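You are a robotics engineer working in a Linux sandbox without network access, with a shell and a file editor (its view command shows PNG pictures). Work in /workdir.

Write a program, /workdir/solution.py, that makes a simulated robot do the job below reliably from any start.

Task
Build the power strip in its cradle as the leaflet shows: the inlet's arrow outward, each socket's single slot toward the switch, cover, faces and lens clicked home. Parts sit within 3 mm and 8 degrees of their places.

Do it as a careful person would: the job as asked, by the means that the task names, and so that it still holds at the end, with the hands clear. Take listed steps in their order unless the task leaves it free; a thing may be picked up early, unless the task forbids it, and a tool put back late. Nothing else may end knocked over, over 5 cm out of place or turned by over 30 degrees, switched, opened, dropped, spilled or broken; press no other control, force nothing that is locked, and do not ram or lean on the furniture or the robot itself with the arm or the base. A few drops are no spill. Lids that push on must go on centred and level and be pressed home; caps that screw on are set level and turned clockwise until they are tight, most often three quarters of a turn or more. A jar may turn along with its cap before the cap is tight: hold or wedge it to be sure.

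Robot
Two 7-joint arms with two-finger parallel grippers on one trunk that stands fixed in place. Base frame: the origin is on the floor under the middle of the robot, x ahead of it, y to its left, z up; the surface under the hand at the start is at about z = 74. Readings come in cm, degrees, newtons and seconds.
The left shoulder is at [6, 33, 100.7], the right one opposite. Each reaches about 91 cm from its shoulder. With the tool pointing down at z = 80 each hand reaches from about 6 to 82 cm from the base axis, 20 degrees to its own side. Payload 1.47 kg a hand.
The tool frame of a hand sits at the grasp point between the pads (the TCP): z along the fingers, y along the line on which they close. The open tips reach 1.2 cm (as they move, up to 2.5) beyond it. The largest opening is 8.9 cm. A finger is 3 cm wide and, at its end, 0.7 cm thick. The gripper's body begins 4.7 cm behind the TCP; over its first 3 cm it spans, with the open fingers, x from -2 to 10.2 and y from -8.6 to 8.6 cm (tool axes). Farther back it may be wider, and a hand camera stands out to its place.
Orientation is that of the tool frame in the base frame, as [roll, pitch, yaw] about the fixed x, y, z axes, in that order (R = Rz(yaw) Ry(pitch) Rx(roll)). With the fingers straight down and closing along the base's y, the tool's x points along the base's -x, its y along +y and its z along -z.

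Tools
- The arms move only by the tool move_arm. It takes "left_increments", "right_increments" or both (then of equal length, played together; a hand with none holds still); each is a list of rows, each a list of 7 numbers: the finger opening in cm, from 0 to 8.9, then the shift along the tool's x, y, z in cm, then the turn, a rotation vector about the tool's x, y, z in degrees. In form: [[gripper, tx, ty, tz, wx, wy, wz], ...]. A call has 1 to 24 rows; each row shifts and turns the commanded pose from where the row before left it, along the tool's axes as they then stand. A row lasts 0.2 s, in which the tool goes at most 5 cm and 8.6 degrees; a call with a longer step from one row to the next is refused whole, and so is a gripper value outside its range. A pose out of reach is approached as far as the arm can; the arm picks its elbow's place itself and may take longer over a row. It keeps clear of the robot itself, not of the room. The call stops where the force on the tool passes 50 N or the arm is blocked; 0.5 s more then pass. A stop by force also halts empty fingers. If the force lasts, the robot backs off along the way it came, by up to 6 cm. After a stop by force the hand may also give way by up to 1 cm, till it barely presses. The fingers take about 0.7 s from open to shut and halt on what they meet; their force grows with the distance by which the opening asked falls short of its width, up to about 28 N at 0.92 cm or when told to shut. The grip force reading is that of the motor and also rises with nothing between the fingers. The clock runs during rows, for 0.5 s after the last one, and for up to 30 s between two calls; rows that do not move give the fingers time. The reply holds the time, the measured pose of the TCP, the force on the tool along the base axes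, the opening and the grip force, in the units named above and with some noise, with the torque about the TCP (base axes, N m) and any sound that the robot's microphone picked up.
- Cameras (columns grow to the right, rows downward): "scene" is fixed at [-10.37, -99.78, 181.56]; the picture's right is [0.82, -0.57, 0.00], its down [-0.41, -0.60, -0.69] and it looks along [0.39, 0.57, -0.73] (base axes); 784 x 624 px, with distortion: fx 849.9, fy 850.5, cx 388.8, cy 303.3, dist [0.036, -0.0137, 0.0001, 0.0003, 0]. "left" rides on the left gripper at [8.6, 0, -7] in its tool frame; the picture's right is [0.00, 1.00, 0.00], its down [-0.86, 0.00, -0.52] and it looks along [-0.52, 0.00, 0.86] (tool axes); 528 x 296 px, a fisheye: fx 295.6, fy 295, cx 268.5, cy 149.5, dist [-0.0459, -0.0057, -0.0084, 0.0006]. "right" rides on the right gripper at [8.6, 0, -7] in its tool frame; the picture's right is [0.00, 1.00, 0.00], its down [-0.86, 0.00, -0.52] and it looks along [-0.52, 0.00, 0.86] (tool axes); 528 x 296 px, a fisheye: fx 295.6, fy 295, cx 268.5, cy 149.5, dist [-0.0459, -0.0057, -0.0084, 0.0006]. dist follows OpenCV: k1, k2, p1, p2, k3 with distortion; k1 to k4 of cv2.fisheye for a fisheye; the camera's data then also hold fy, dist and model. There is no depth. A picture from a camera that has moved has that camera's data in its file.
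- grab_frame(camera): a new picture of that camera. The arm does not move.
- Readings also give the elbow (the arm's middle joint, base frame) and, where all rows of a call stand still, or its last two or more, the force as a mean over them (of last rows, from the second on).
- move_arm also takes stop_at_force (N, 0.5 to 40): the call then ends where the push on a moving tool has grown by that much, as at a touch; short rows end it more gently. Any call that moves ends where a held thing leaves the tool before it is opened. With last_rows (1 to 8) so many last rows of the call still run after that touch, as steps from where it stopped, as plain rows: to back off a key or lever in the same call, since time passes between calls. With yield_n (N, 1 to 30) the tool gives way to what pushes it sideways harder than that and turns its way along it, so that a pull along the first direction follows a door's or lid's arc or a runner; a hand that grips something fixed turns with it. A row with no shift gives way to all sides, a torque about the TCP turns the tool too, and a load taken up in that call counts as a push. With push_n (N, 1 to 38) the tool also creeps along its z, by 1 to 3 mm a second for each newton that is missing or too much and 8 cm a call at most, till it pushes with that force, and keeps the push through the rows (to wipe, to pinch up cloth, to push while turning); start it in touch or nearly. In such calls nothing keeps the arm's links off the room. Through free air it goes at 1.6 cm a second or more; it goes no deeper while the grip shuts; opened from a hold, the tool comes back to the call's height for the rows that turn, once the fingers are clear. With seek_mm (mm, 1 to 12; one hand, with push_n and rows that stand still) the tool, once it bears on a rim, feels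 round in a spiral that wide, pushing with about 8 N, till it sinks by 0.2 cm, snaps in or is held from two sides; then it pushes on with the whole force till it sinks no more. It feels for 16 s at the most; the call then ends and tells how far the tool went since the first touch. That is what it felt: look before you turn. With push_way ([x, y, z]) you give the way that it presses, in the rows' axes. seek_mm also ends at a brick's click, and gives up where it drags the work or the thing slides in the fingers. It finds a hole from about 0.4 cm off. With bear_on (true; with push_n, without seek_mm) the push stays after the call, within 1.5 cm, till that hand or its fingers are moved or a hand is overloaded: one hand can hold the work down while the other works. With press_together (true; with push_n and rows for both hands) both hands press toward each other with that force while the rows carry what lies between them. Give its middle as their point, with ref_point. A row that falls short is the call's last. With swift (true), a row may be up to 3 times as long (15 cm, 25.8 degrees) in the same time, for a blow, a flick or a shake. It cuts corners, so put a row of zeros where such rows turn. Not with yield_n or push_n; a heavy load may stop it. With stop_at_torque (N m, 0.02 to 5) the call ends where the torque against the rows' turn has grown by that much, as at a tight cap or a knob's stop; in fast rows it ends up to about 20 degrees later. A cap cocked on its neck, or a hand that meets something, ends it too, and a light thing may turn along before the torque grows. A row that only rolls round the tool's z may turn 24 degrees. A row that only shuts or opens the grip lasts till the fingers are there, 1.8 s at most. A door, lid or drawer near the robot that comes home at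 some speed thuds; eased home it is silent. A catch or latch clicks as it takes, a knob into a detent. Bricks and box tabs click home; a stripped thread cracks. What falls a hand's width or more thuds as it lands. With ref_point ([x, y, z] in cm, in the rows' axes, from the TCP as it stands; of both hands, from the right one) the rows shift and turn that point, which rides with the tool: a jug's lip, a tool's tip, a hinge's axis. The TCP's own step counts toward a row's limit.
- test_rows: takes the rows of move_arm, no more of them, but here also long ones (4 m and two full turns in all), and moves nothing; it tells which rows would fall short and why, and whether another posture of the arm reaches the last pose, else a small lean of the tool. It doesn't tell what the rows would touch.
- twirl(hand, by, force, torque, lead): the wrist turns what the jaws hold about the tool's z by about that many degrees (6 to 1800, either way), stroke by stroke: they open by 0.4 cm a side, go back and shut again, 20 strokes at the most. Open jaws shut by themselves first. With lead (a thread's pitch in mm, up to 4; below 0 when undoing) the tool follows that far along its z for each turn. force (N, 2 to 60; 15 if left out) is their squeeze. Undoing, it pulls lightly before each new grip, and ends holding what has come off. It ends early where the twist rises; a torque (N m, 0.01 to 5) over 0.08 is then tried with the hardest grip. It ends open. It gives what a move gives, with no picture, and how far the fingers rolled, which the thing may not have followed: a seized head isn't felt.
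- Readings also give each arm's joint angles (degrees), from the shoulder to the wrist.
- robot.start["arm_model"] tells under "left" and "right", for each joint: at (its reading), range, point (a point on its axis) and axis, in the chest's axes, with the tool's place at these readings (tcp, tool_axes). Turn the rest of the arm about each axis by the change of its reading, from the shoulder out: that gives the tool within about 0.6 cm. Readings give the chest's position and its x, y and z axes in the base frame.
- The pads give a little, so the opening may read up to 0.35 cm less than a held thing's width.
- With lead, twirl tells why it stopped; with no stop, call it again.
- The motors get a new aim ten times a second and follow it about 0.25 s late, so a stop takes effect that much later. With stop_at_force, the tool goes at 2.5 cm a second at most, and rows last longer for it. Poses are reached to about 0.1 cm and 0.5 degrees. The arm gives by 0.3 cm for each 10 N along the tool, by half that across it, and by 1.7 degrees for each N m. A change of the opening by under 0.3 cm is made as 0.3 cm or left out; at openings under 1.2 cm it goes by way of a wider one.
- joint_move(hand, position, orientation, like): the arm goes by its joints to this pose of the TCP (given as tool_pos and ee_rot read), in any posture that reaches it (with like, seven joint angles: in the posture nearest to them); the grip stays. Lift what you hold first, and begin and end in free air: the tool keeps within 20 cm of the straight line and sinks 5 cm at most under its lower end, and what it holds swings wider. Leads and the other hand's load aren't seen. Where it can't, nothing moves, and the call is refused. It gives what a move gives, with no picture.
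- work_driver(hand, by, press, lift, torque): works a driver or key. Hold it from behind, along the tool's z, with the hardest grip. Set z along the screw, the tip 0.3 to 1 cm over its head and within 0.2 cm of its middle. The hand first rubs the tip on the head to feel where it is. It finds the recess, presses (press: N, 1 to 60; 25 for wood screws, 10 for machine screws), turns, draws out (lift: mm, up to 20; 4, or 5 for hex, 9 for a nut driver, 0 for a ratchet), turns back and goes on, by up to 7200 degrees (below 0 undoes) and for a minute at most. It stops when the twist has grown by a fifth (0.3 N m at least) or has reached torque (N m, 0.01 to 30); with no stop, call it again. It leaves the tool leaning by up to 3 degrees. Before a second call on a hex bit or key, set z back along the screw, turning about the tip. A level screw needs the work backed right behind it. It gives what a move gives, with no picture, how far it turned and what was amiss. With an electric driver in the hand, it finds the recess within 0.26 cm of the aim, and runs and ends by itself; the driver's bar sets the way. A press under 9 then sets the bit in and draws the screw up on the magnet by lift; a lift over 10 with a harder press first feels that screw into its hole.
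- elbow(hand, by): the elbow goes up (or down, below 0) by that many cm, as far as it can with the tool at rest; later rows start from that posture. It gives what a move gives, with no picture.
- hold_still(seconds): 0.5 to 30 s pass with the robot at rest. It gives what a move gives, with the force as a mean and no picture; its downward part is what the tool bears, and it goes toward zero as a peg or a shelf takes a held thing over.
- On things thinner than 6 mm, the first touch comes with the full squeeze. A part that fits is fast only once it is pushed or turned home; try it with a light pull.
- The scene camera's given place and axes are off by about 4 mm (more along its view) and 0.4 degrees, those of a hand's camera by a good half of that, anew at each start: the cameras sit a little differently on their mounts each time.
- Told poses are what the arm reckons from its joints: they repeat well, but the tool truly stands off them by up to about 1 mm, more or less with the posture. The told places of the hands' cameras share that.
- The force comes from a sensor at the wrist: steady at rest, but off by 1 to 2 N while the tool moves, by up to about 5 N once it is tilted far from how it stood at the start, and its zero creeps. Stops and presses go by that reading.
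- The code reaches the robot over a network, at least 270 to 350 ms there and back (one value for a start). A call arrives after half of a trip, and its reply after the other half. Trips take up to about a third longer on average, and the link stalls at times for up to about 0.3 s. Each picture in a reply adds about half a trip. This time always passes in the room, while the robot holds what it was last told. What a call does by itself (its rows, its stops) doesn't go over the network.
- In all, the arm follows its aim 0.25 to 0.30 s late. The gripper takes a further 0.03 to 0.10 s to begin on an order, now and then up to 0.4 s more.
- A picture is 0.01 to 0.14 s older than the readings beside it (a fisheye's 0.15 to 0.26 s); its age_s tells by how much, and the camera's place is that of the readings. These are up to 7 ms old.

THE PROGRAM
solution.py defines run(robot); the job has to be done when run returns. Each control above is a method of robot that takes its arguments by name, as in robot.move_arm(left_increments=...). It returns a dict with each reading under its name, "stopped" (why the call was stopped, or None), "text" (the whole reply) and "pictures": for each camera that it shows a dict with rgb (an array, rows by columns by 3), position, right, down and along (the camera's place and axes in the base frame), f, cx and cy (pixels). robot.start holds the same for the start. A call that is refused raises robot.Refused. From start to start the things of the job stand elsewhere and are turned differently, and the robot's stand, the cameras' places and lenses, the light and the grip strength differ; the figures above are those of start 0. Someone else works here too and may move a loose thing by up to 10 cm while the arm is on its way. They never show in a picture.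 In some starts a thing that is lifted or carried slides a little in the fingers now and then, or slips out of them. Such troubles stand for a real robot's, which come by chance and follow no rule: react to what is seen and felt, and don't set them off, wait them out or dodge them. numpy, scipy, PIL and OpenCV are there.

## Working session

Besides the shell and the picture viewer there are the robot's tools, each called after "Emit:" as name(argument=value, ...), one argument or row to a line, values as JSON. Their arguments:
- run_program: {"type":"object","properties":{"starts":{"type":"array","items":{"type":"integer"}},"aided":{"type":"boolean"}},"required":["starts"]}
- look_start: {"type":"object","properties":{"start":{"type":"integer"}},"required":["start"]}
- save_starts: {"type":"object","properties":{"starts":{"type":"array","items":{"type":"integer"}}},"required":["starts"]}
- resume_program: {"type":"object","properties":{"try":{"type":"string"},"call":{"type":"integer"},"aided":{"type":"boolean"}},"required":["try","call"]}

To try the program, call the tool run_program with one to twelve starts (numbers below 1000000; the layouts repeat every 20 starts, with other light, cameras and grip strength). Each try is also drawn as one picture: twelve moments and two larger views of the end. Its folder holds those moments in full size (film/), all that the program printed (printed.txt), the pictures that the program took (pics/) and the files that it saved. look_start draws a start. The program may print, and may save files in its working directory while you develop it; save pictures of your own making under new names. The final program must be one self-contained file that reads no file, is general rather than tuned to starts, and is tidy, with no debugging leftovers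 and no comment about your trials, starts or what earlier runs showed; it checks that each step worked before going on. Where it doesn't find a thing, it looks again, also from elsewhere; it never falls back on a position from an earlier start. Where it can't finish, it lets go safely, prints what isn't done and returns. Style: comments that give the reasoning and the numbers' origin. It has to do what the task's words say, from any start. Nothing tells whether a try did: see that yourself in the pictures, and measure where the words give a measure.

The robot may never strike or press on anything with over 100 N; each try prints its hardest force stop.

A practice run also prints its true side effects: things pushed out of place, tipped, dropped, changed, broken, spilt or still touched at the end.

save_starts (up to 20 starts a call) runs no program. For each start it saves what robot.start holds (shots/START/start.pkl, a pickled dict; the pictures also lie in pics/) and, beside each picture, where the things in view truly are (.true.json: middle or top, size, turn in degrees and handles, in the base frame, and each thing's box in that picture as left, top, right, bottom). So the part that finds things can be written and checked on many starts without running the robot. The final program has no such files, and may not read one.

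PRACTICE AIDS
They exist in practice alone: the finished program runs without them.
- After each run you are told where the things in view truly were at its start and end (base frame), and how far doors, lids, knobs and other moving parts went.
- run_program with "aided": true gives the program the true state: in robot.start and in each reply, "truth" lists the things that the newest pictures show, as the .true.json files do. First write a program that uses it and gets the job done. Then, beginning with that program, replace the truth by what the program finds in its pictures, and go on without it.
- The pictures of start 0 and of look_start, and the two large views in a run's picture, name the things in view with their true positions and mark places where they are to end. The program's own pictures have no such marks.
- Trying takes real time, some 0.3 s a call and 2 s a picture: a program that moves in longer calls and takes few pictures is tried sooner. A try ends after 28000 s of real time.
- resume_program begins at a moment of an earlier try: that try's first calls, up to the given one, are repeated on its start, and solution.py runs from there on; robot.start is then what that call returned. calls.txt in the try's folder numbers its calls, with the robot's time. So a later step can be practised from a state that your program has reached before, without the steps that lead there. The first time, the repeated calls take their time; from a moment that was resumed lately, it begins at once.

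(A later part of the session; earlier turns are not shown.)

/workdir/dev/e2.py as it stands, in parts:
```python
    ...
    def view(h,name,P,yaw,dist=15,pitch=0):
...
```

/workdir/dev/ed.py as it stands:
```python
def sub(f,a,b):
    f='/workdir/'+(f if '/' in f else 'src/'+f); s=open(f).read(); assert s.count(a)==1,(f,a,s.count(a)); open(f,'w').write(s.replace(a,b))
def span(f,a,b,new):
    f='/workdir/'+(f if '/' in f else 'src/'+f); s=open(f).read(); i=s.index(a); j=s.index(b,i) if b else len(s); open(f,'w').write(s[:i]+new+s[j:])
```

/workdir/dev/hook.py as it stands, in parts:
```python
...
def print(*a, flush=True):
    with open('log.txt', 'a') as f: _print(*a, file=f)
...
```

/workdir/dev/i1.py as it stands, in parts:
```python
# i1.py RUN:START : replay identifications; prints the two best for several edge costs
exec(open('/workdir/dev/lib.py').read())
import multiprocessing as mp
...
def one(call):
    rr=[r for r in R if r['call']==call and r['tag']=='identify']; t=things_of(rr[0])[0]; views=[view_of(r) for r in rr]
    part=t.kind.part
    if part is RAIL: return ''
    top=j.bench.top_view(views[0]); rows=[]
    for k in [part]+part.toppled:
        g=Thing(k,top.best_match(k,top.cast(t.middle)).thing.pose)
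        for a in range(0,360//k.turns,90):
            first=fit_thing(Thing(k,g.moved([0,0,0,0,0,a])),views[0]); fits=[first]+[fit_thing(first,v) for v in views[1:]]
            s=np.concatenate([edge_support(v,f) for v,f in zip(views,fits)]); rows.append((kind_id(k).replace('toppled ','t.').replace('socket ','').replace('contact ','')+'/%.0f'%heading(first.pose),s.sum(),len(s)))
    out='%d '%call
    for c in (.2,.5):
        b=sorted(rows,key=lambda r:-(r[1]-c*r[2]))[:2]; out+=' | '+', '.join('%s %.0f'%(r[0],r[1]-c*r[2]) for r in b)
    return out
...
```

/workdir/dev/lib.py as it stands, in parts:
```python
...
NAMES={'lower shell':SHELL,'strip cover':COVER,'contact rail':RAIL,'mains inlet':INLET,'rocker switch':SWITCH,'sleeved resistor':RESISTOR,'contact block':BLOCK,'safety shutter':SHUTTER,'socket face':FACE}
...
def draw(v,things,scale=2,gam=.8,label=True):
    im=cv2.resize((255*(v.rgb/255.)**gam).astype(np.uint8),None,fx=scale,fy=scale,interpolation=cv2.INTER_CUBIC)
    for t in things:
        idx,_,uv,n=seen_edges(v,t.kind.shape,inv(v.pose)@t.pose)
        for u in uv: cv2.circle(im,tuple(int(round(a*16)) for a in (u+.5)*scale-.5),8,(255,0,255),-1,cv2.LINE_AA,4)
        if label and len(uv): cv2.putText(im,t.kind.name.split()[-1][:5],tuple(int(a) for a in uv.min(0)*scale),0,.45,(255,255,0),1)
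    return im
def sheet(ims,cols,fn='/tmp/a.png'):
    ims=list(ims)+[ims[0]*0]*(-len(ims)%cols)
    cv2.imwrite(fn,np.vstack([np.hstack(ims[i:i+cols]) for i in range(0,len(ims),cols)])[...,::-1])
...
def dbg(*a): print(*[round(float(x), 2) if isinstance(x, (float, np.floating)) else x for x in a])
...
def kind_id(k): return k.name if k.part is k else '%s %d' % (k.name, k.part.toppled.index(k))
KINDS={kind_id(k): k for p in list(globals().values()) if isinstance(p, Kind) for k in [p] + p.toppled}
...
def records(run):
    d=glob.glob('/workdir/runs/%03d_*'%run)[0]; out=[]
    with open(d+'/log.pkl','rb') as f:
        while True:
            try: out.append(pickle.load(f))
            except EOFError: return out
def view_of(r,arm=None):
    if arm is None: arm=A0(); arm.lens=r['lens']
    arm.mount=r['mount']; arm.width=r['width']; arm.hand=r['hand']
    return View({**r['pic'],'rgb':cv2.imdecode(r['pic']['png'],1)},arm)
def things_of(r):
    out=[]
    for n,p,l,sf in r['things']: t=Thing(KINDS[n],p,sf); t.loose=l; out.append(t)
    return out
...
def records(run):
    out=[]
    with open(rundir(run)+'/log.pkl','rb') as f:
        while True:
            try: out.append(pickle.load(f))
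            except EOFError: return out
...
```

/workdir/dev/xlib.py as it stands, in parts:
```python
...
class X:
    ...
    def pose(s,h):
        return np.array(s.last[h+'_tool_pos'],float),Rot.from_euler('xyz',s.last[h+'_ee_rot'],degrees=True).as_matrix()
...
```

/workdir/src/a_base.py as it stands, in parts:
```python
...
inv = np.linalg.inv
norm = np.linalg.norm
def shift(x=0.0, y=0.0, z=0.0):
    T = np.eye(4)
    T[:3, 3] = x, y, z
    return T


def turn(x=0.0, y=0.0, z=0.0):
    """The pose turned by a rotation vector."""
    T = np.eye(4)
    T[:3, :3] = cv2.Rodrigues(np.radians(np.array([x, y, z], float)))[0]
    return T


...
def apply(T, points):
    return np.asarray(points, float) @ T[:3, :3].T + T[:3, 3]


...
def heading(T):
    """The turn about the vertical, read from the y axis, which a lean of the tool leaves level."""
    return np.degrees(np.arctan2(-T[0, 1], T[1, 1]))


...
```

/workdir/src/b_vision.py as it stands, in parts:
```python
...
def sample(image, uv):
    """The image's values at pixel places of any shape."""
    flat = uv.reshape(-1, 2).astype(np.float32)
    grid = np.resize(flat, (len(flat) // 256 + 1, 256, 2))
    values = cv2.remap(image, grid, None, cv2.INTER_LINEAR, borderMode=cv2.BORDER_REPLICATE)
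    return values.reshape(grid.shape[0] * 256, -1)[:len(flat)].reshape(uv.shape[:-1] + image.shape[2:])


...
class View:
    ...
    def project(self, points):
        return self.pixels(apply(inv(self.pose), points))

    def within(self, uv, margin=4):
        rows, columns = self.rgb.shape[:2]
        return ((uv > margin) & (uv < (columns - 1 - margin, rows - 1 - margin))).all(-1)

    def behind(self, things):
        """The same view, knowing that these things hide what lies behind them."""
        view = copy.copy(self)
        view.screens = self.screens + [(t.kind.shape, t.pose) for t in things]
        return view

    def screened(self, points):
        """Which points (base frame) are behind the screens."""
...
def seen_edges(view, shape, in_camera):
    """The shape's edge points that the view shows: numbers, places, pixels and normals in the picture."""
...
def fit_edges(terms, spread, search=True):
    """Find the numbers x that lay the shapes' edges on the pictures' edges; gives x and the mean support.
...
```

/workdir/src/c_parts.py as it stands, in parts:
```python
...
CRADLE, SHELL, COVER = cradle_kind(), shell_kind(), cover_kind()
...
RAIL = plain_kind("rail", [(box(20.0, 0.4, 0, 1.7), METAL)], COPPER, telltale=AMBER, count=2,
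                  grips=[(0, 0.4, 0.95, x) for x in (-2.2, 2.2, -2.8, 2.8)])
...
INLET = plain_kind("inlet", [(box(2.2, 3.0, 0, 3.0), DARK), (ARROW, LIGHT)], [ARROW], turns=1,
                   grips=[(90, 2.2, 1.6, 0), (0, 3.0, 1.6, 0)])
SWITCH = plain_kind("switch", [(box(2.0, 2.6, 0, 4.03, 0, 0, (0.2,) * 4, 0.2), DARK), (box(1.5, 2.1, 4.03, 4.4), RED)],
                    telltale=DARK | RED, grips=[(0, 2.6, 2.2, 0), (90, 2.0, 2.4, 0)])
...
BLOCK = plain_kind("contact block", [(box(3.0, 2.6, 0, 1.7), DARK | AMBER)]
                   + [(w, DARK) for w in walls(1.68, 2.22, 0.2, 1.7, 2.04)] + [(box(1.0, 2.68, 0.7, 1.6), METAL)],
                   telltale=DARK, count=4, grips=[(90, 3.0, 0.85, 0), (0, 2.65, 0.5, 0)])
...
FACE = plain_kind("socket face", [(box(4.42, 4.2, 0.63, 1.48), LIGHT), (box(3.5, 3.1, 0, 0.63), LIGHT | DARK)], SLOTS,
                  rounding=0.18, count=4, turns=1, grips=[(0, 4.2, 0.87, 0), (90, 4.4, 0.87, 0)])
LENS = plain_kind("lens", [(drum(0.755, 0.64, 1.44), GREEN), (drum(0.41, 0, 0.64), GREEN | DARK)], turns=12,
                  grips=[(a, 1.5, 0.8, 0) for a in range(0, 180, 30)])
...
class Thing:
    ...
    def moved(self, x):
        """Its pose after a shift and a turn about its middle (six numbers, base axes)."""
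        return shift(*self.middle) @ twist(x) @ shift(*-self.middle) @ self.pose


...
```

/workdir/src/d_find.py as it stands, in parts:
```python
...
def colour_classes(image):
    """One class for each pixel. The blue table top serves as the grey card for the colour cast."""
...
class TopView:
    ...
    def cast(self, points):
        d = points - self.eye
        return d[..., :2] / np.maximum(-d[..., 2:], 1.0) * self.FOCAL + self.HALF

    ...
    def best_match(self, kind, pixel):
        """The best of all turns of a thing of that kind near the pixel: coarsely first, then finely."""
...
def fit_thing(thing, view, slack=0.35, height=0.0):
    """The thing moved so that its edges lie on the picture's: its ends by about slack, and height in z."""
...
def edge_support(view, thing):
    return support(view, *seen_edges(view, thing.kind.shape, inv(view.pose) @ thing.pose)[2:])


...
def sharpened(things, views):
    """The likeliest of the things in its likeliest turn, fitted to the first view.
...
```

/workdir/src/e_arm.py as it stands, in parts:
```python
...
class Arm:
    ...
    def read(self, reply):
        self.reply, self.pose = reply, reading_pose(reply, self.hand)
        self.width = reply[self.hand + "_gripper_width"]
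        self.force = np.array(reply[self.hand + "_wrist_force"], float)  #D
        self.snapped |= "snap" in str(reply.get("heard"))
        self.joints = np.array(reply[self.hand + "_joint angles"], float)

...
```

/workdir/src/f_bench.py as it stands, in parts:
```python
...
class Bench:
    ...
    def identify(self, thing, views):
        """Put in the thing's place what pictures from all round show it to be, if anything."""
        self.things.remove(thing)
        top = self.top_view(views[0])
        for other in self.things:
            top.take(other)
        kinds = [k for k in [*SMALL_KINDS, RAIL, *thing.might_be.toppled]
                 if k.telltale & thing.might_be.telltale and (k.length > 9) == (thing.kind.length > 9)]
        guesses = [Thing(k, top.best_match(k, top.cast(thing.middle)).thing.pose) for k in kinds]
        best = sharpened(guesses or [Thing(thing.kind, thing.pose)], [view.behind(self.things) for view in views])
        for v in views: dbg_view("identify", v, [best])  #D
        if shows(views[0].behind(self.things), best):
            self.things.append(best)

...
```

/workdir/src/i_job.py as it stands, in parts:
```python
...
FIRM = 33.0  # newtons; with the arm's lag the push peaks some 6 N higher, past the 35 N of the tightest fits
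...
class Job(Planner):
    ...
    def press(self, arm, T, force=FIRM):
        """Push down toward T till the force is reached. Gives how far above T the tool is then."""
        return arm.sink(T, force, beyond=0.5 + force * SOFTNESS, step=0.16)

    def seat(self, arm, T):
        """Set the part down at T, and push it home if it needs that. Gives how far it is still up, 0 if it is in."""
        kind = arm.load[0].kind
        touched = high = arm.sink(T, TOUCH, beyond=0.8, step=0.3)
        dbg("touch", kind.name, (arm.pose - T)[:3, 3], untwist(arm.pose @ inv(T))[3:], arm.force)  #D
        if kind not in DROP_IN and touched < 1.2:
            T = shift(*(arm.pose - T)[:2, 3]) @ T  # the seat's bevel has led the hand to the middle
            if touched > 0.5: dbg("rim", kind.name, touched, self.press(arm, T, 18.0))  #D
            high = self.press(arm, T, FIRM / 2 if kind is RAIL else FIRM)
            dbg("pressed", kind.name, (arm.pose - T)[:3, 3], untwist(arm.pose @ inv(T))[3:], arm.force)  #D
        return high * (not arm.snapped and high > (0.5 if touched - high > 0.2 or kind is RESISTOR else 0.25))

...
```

```bash
cd /workdir && cat dev/i1.py; ls runs/023_start11 | grep -E 'v1[5-8]'; python3 - <<'E'
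exec(open('/workdir/dev/lib.py').read())
R=[r for r in records((23,11)) if r['tag']=='identify' and r['call']==186]
N=[r for r in records((23,11)) if r['tag']=='note' and 168<r['call']<186][-1]
ts=things_of(N); t=[t for t in ts if t.kind.part is SWITCH][0]; print(kind_id(t.kind),t.middle,heading(t.pose))
ims=[]
for r in R:
    v=view_of(r); f=fit_thing(t,v); p=edge_support(v,f); print(len(p),p.mean().round(2),f.middle); ims.append(draw(v,[f],3,.6)[150:750,450:1150])
sheet(ims,2)
E
```

```text
# i1.py RUN:START : replay identifications; prints the two best for several edge costs
exec(open('/workdir/dev/lib.py').read())
import multiprocessing as mp
run=rs(sys.argv[1]); R=records(run); j=state(run,0)
def one(call):
    rr=[r for r in R if r['call']==call and r['tag']=='identify']; t=things_of(rr[0])[0]; views=[view_of(r) for r in rr]
    part=t.kind.part
    if part is RAIL: return ''
    top=j.bench.top_view(views[0]); rows=[]
    for k in [part]+part.toppled:
        g=Thing(k,top.best_match(k,top.cast(t.middle)).thing.pose)
        for a in range(0,360//k.turns,90):
            first=fit_thing(Thing(k,g.moved([0,0,0,0,0,a])),views[0]); fits=[first]+[fit_thing(first,v) for v in views[1:]]
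            s=np.concatenate([edge_support(v,f) for v,f in zip(views,fits)]); rows.append((kind_id(k).replace('toppled ','t.').replace('socket ','').replace('contact ','')+'/%.0f'%heading(first.pose),s.sum(),len(s)))
    out='%d '%call
    for c in (.2,.5):
        b=sorted(rows,key=lambda r:-(r[1]-c*r[2]))[:2]; out+=' | '+', '.join('%s %.0f'%(r[0],r[1]-c*r[2]) for r in b)
    return out
cv2.setNumThreads(1)
with mp.Pool(2) as p:
    for s in p.imap(one,sorted({r['call'] for r in R if r['tag']=='identify'})):
        if s: print(s,flush=True)
v151_note.jpg
v168_identify.jpg
v171_note.jpg
v186_identify.jpg
v189_note.jpg
toppled switch 1 [57.75 15.59 75.31] -74.8380898545679
254 0.68 [57.99 15.45 75.31]
253 0.68 [58.05 15.44 75.31]
269 0.7 [58.07 15.51 75.31]
269 0.64 [57.77 15.58 75.31]
```

View /tmp/a.png

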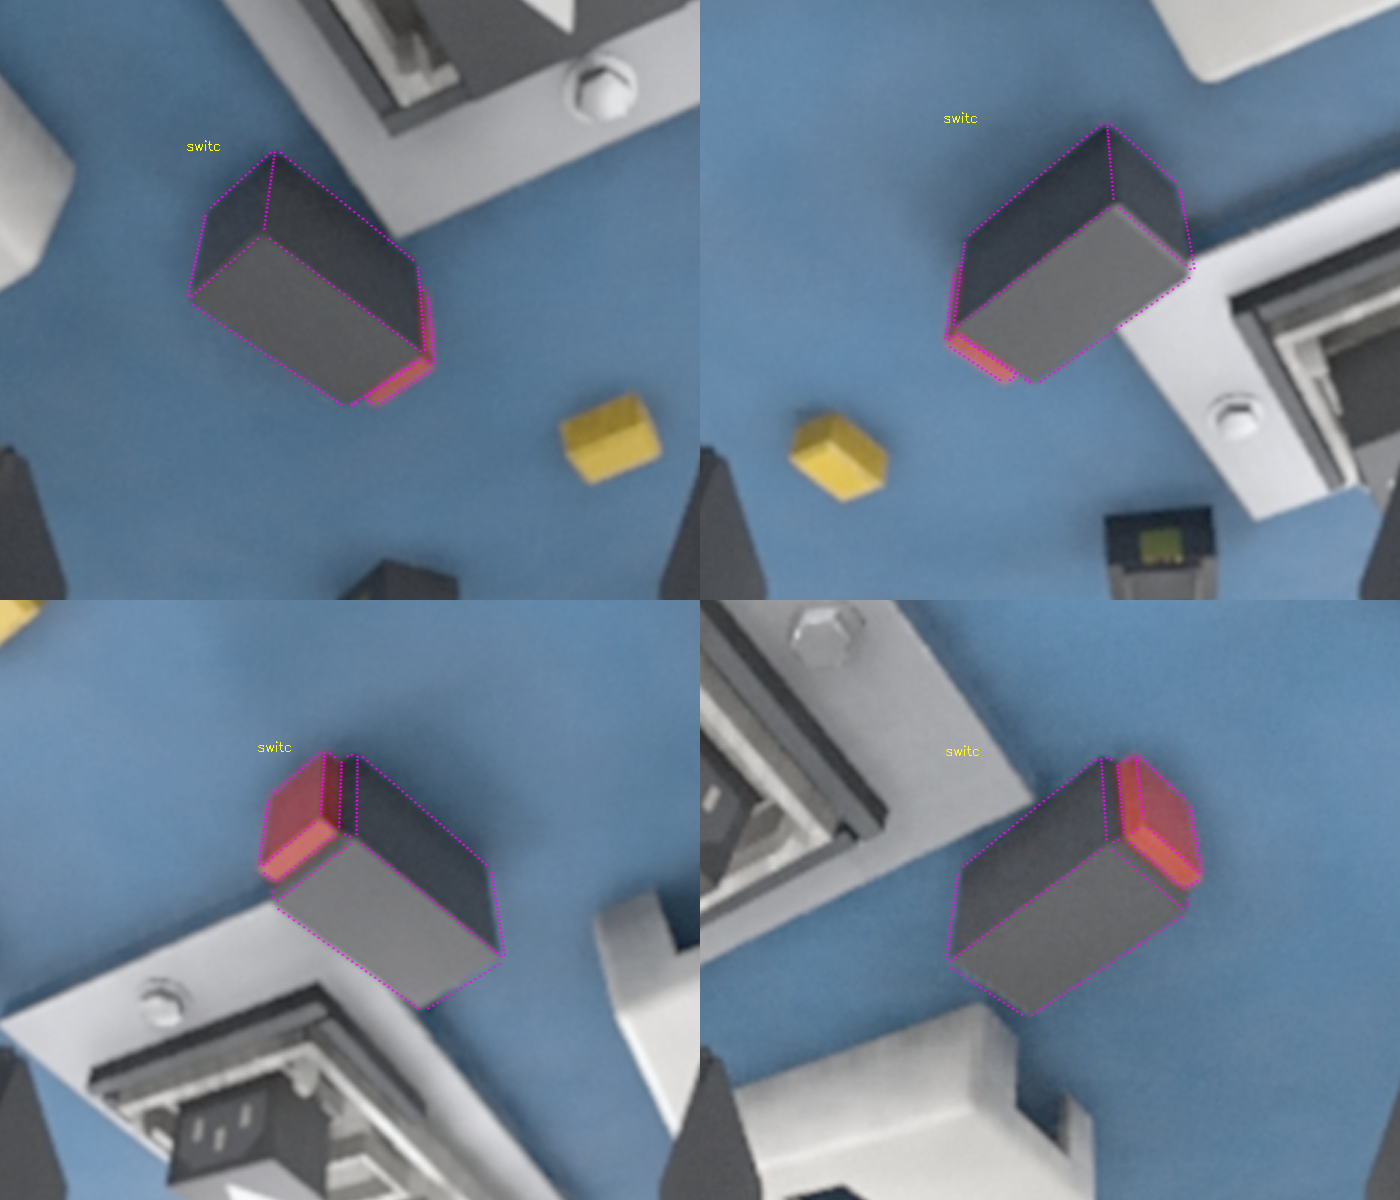

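```bash
cd /workdir && python3 - <<'E'
exec(open('dev/ed.py').read())
sub('f_bench.py','''        guesses = [Thing(k, top.best_match(k, top.cast(thing.middle)).thing.pose) for k in kinds]
        best = sharpened(guesses or [Thing(thing.kind, thing.pose)], [view.behind(self.things) for view in views])
''','''        guesses = [Thing(k, top.best_match(k, top.cast(thing.middle)).thing.pose) for k in kinds]
        guesses += [Thing(k, thing.pose) for k in dict.fromkeys(kinds + [thing.kind])]  # a sheen may spoil the colours
        best = sharpened(guesses, [view.behind(self.things) for view in views])
''')
span('i_job.py','''            if touched > 0.5: dbg("rim"''','''            dbg("pressed"''','''            if touched > 0.5:  # on the rim: a harder push would end in a blow when it slides in
                high = self.press(arm, T, FIRM * 0.6)
            if high < 0.5 and not arm.snapped:
                high = self.press(arm, T, FIRM / 2 if kind is RAIL else FIRM)
''')
E
cat > dev/y0.py <<'E'
# prototype: unexplained edges lifted into space
exec(open('/workdir/dev/lib.py').read())
def case(run):
    R=[r for r in records(run) if r['tag']=='stray']; things=things_of(R[0]); views=[view_of(r) for r in R]; part=KINDS[R[0]['kind']]
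    tr=[u for r in R for u in r['truth'] or [] if NAMES.get(u['name'],LENS if 'lens' in u['name'] else None) is part and all(norm(np.array(u['centre'])-t.middle)>1 for t in things if t.kind.part is part)]
    return part,views,things,R[0]['where'],tr[:1]
def new_edges(view,things):
    edges=cv2.Canny(np.clip(view.image,0,255).astype(np.uint8),20,35,L2gradient=True)
    for t in things:
        for uv in seen_edges(view.behind(u for u in things if u is not t),t.kind.shape,inv(view.pose)@t.pose)[2]:
            cv2.circle(edges,np.rint(uv).astype(int).tolist(),2,0,-1)
    return edges
if __name__=='__main__':
    ims=[]
    for s in (0,1,2,5,7,10):
        part,views,things,where,tr=case((23,s)); print(s,part.name,tr and (tr[0]['centre'],tr[0]['tilt']))
        v=views[2]; ims.append(np.hstack([v.rgb,np.dstack([new_edges(v,things)]*3)]))
    sheet(ims,2)
E
OMP_NUM_THREADS=1 python3 dev/y0.py
```

```text
0 socket face ([63.4, -15.9, 75.2], 168)
1 contact block ([46.7, -8.2, 76.8], 100)
2 socket face []
5 switch ([43.0, 8.6, 78.0], 17)
7 contact block ([46.0, -13.4, 75.8], 0)
10 inlet ([52.1, 9.0, 76.9], 83)
```

View /tmp/a.png

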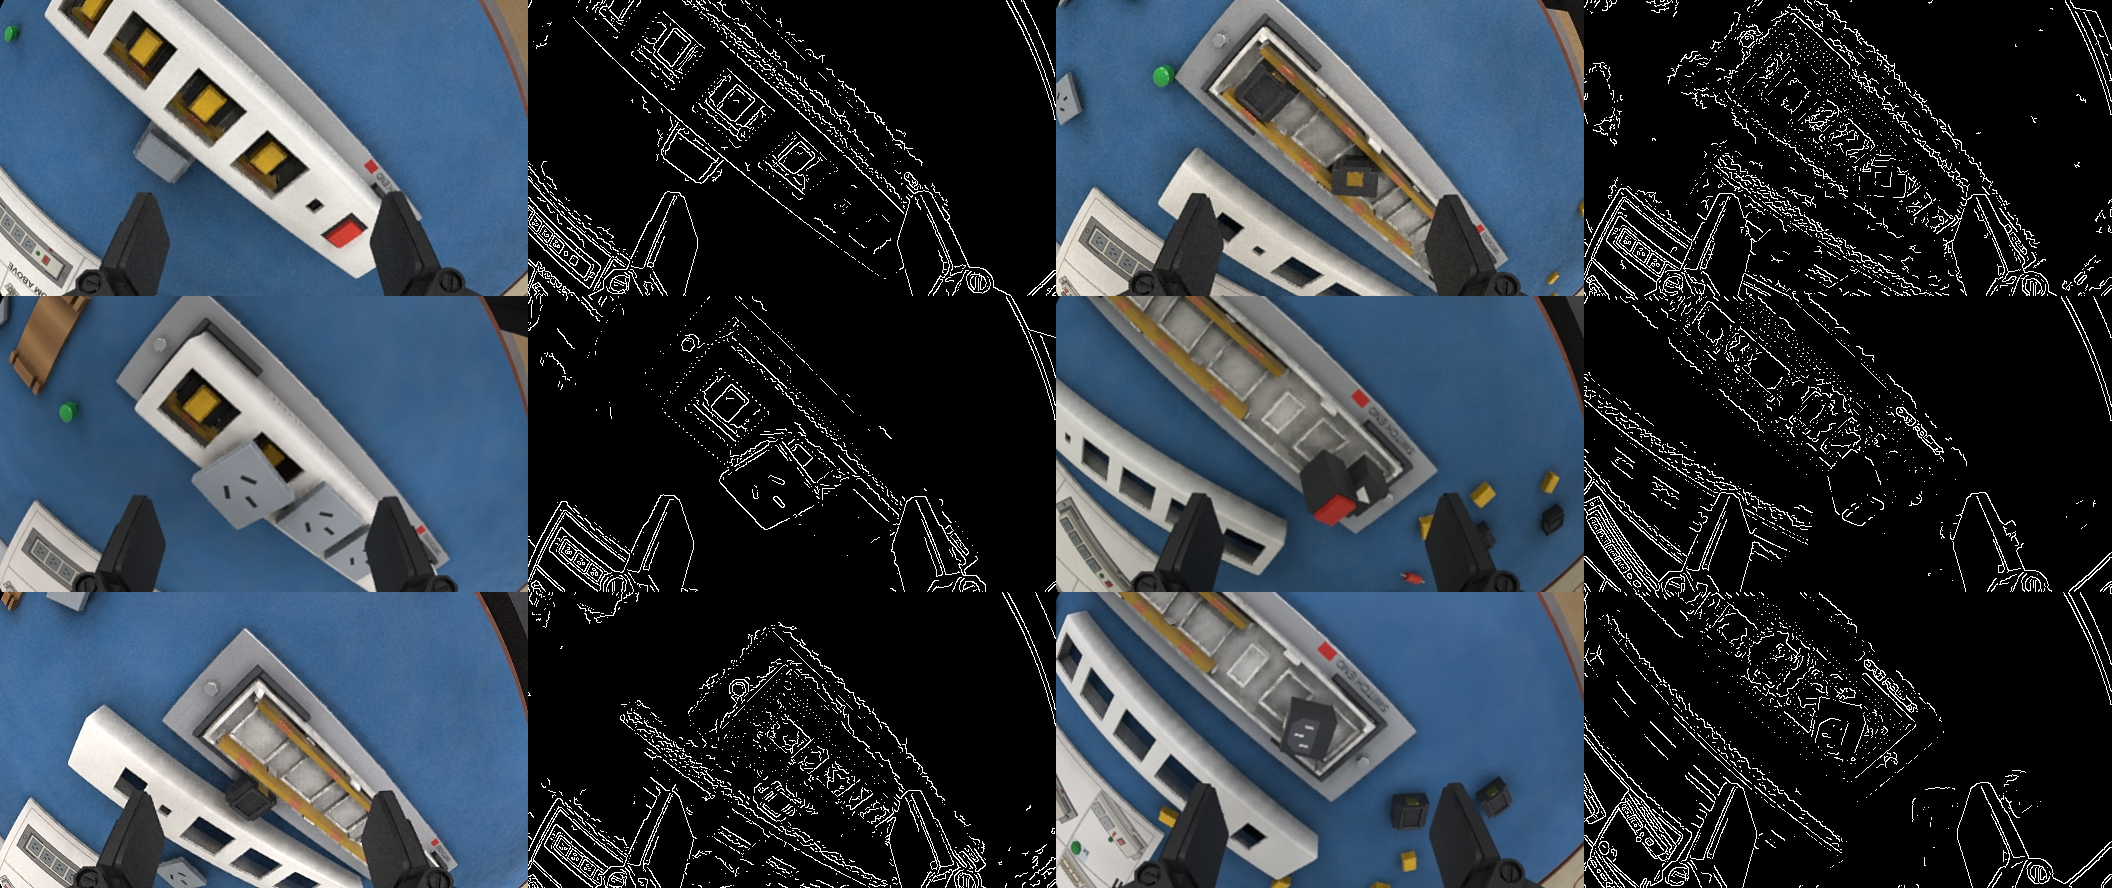

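```bash
cd /workdir && cat > dev/y1.py <<'E'
__name__='x'; exec(open('/workdir/dev/y0.py').read())
def normed(image):
    blue = image[(image[..., 2] > 1.5 * image[..., 0]) & (image[..., 2] > 50)]
    return image * (np.float32([57, 92, 129]) / np.median(blue, 0))
for s in range(30,40):
    try: R=records((22,s))
    except Exception: continue
    out=collections.defaultdict(list)
    for r in R:
        if r['tag']=='note' and r['call']>60:
            v=view_of(r); im=normed(v.image); ts=things_of(r)
            for t in ts:
                P={FACE:[(1.7,0,1.48),(-1.5,1.5,1.48)],COVER:[(0,0,3.1),(5.2,0,3.1),(-13,0,3.1)],CRADLE:[(0,4,.75),(5,-4,.75),(0,-4,.75)],BLOCK:[(1.3,0,1.7)],INLET:[(-.8,1,3)]}.get(t.kind)
                if P and (t.loose or t.kind is CRADLE):
                    P=apply(t.pose,P); uv=v.project(P); ok=v.within(uv)&~v.behind(u for u in ts if u is not t).screened(P)&(norm(P-v.pose[:3,3],axis=1)<30)
                    out[t.kind.name]+=list(sample(im,uv)[ok])
    print(s,' | '.join('%s b/r %s max %s'%(k[-5:],np.percentile(a[:,2]/a[:,0],[10,90]).round(2),np.percentile(a.max(1),[10,90]).round()) for k,a in sorted((k,np.array(a)) for k,a in out.items() if a) if k[-5:] not in ('block','inlet')), 'dark',np.percentile(np.array(out['contact block']+out['inlet']).max(1),[50,90]).round())
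E
OMP_NUM_THREADS=1 python3 dev/y1.py; ls -la runs/022*/log.pkl | wc -l
```

```text
30 cover b/r [0.96 1.01] max [193. 247.] | radle b/r [1.04 1.05] max [142. 218.] |  face b/r [1.05 1.11] max [142. 166.] dark [53. 72.]
34 cover b/r [1.01 1.04] max [230. 237.] | radle b/r [1.01 1.08] max [148. 190.] |  face b/r [1.08 1.13] max [137. 156.] dark [60. 74.]
36 cover b/r [1.02 1.14] max [66. 98.] | radle b/r [0.96 1.07] max [134. 185.] |  face b/r [1.06 1.17] max [139. 162.] dark [55. 92.]
3
```

```bash
cd /workdir && cat > dev/y2.py <<'E'
__name__='x'; exec(open('/workdir/dev/y0.py').read())
def holds(shape, points):
    inside = ((points > shape.low) & (points < shape.high)).all(1)
    inside[inside] = ((shape.planes[..., :3] @ points[inside].T.astype(np.float32) + shape.planes[..., 3:]).max(1) < 0).any(0)
    return inside
def colour_mask(view, part):
    labels = colour_classes(view.image)
    mask = labels & functools.reduce(int.__or__, [c for _, c in part.paint][:1 + (part is SWITCH)]) > 0
    if part is FACE:
        image=view.image
        blue = image[(image[..., 2] > 1.5 * image[..., 0]) & (image[..., 2] > 50)]
        image = image * (np.float32([57, 92, 129]) / np.median(blue, 0))
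        mask &= (image[..., 2] > 1.045 * image[..., 0]) & (image[..., 2] < 205)
    mask = cv2.morphologyEx(mask.astype(np.uint8), cv2.MORPH_CLOSE, np.ones((5, 5)))
    return mask.astype(np.float32)
def stray(part, views, near, things, level):
    CELL = 0.2
    origin, cells = np.array([near[0] - 12, near[1] - 12, level - 0.6]), (120, 120, 50)
    grid = origin + CELL * np.indices(cells).reshape(3, -1).T
    votes, voters = np.zeros((2, len(grid)), np.float32)
    for view in views:
        uv = view.project(grid)
        seen = view.within(uv)
        votes += seen * sample(colour_mask(view, part), uv); voters += seen
    hull = (votes / np.maximum(voters, len(views) - 1)) ** 3
    solid = grid[:, 2] < level
    for t in things:
        solid |= holds(t.kind.shape, apply(inv(t.pose), grid))
    inner = ndimage.gaussian_filter(np.where(solid, -0.5, hull).reshape(cells), 0.7)
    outer = ndimage.gaussian_filter(np.where(solid, 0, hull).reshape(cells), 0.7)
    random = np.random.default_rng(0)
    skin = random.uniform(-1, 1, (60, 3)); skin /= np.abs(skin).max(1, keepdims=True)
    def merit(centres, turns):
        def mean(field, points):
            index = np.rint((centres[:, None] + points @ turns.as_matrix().transpose(0, 2, 1) - origin) / CELL).astype(int)
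            return field.ravel()[np.ravel_multi_index(index.T, cells, mode="clip")].mean(0)
        return mean(inner, skin * (part.size / 2 - 0.2)) + 0.3 * mean(inner, skin * part.size / 4) - 0.6 * mean(outer, skin * (part.size / 2 + 0.3))
    core = ndimage.uniform_filter(inner, int(part.size.min() / CELL)).ravel().clip(1e-3) ** 6
    n = 20000
    centres = grid[random.choice(len(grid), n, p=core / core.sum())]; turns = Rotation.random(n, random_state=1)
    score = merit(centres, turns)
    for keep, scatter in [(2000, 0.4)] * 5 + [(500, 0.25)] * 20 + [(150, 0.1)] * 40:
        best = np.argsort(-score)[:keep]
        centres, turns, score = centres[best], turns[best], score[best]
        c = centres + scatter * random.standard_normal((keep, 3)); t = Rotation.from_rotvec(scatter * 0.7 * random.standard_normal((keep, 3))) * turns
        s = merit(c, t); up = s > score
        centres[up], score[up] = c[up], s[up]; turns = Rotation.from_quat(np.where(up[:, None], t.as_quat(), turns.as_quat()))
    found = []
    for i in np.argsort(-score):
        T = shift(*centres[i]); T[:3, :3] = turns[i].as_matrix()
        if all(norm(T[:3, 3] - U[:3, 3]) > 0.8 or np.abs(np.diag(T[:3, :3].T @ U[:3, :3])).min() < 0.94 for U, _ in found): found.append((T, score[i]))
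    found = found[:NC]
    views = [v.behind(things) for v in views]
    tries = []
    for T, s in found:
        for flip in ((0, 0, 0), (180, 0, 0), (0, 180, 0), (0, 0, 180)):
            if part.turns > 1 and (flip[1] or flip[2]): continue
            guess = Thing(part, T @ turn(*flip) @ shift(*-part.middle))
            terms = [(v, part.shape, lambda x, back=inv(v.pose): back @ guess.moved(x)) for v in views]
            x, fit = fit_edges(terms, [0.25] * 3 + [8.0] * 3)
            t=Thing(part, guess.moved(x)); pts=np.concatenate([edge_support(v,t) for v in views])
            tries.append(((pts-.3).sum(), fit, s, t, x))
    tries.sort(key=lambda a: -a[0])
    return tries
NC=8
def one(run):
    part,views,things,where,tr=case(run); t0=time.process_time()
    tries=stray(part,views,where,things,74.02); t=tries[0][3]
    msg='%s %s truth %s %.0fs\n'%(run,part.name,tr and (tr[0]['centre'],tr[0]['tilt']),time.process_time()-t0)
    for a in tries[:3]: msg+='    %.0f fit %.2f hull %.2f %s tilt %.0f x %s\n'%(a[0],a[1],a[2],a[3].middle,np.degrees(np.arccos(a[3].pose[2,2])),a[4].round(1))
    ims=[]
    for v in views[1:5:2]:
        c=np.clip(v.project(t.middle),[70,70],[458,226]).astype(int)*3; ims.append(draw(v.behind(things),[t],3,.6,False)[c[1]-200:c[1]+200,c[0]-200:c[0]+200])
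    return msg,ims
import multiprocessing as mp
__name__='__main__'; one.__module__='__main__'
cv2.setNumThreads(1); ims=[]
with mp.Pool(2) as p:
    for m,i in p.imap(one,[rs(s) for s in sys.argv[1:]]): print(m,end='',flush=True); ims+=i
sheet(ims,4)
E
OMP_NUM_THREADS=1 python3 dev/y2.py 23:0 23:1 23:2 23:3 23:4 23:5 23:7 23:10
```

```text
(23, 0) socket face truth ([63.4, -15.9, 75.2], 168) 12s
    173 fit 0.40 hull 0.85 [ 63.37 -15.99  75.82] tilt 150 x [  0.1   0.2  -0.  -12.1  -7.8  -0.2]
    169 fit 0.40 hull 0.85 [ 63.37 -16.    75.83] tilt 150 x [  0.1   0.2   0.  -11.9  -7.9  -0.2]
    -16 fit 0.29 hull 0.85 [ 63.12 -16.12  75.72] tilt 32 x [-0.2  0.1 -0.1 -6.8 -6.6  3.1]
(23, 1) contact block truth ([46.7, -8.2, 76.8], 100) 7s
    365 fit 0.63 hull 0.99 [46.77 -8.19 76.84] tilt 100 x [-0.2  0.1  0.1 -7.6 -2.9 -2.3]
    364 fit 0.63 hull 1.00 [46.77 -8.2  76.82] tilt 100 x [-0.1 -0.1  0.1 12.1 -2.5  7.7]
    362 fit 0.63 hull 0.96 [46.79 -8.17 76.86] tilt 102 x [ 0.   0.1 -0.8 -4.5  3.7  5.7]
(23, 2) socket face truth [] 10s
    730 fit 0.77 hull 1.07 [ 53.11 -21.63  79.77] tilt 1 x [-0.2  0.  -0.1 -3.2 -6.7 -2.5]
    729 fit 0.77 hull 1.03 [ 53.11 -21.63  79.77] tilt 1 x [-0.1 -0.1 -0.  11.7  7.   0.3]
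    711 fit 0.74 hull 0.99 [ 53.1  -21.63  79.78] tilt 0 x [ -0.2   0.   -0.4   0.9 -28.   -3.9]
(23, 3) contact block truth ([42.0, -26.0, 77.2], 110) 6s
    160 fit 0.42 hull 0.98 [ 42.11 -26.06  77.01] tilt 112 x [ 0.1  0.   0.3  6.9 15.3 -7.2]
    61 fit 0.36 hull 0.96 [ 41.56 -26.    77.34] tilt 109 x [ -0.2  -0.1   0.6  -4.9   9.4 -10.6]
    21 fit 0.32 hull 0.98 [ 42.21 -26.11  77.11] tilt 110 x [ 0.1 -0.   0.3 10.8  0.5 11.6]
(23, 4) contact block truth ([46.6, -23.8, 76.9], 90) 6s
    410 fit 0.61 hull 0.99 [ 46.66 -23.83  76.9 ] tilt 90 x [ 0.3  0.   0.1  1.1 -3.8  3.9]
    229 fit 0.49 hull 0.99 [ 46.32 -23.83  76.9 ] tilt 91 x [-0.   0.   0.1  1.  -4.5  3.9]
    95 fit 0.38 hull 1.00 [ 46.53 -23.87  77.04] tilt 96 x [ 0.1 -0.2  0.2  3.7 -1.1  2.3]
(23, 5) switch truth ([43.0, 8.6, 78.0], 17) 6s
    560 fit 0.65 hull 0.97 [43.02  8.66 78.01] tilt 17 x [ -0.   -0.1  -0.1   2.7  -5.2 -13.6]
    560 fit 0.65 hull 1.01 [43.02  8.66 78.01] tilt 17 x [-0.1 -0.1  0.1 -2.6  0.6  8.1]
    551 fit 0.64 hull 0.96 [43.03  8.67 78.01] tilt 17 x [ -0.3  -0.4  -0.   -9.5  11.4 -13.3]
(23, 7) contact block truth ([46.0, -13.4, 75.8], 0) 6s
    395 fit 0.55 hull 0.96 [ 46.03 -13.35  75.77] tilt 1 x [ -0.3  -0.1  -0.    2.3   3.4 -19. ]
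    203 fit 0.56 hull 0.96 [ 46.02 -13.34  75.55] tilt 177 x [ -0.3  -0.1  -0.3   3.3   4.5 -18.8]
    166 fit 0.40 hull 0.98 [ 45.96 -13.1   75.87] tilt 8 x [-0.3  0.2  0.  -3.   0.4 -1.3]
(23, 10) inlet truth ([52.1, 9.0, 76.9], 83) 10s
    63 fit 0.36 hull 0.88 [52.87  9.39 76.66] tilt 99 x [-0.1 -0.2 -0.3 -7.2  1.7 -3. ]
    34 fit 0.32 hull 0.88 [52.86  9.45 76.68] tilt 83 x [-0.1 -0.1 -0.2 -5.1  1.4 -2. ]
    31 fit 0.34 hull 0.87 [53.39  9.7  76.56] tilt 171 x [ 0.3  0.1 -0.2  3.7 12.1  5.5]
```

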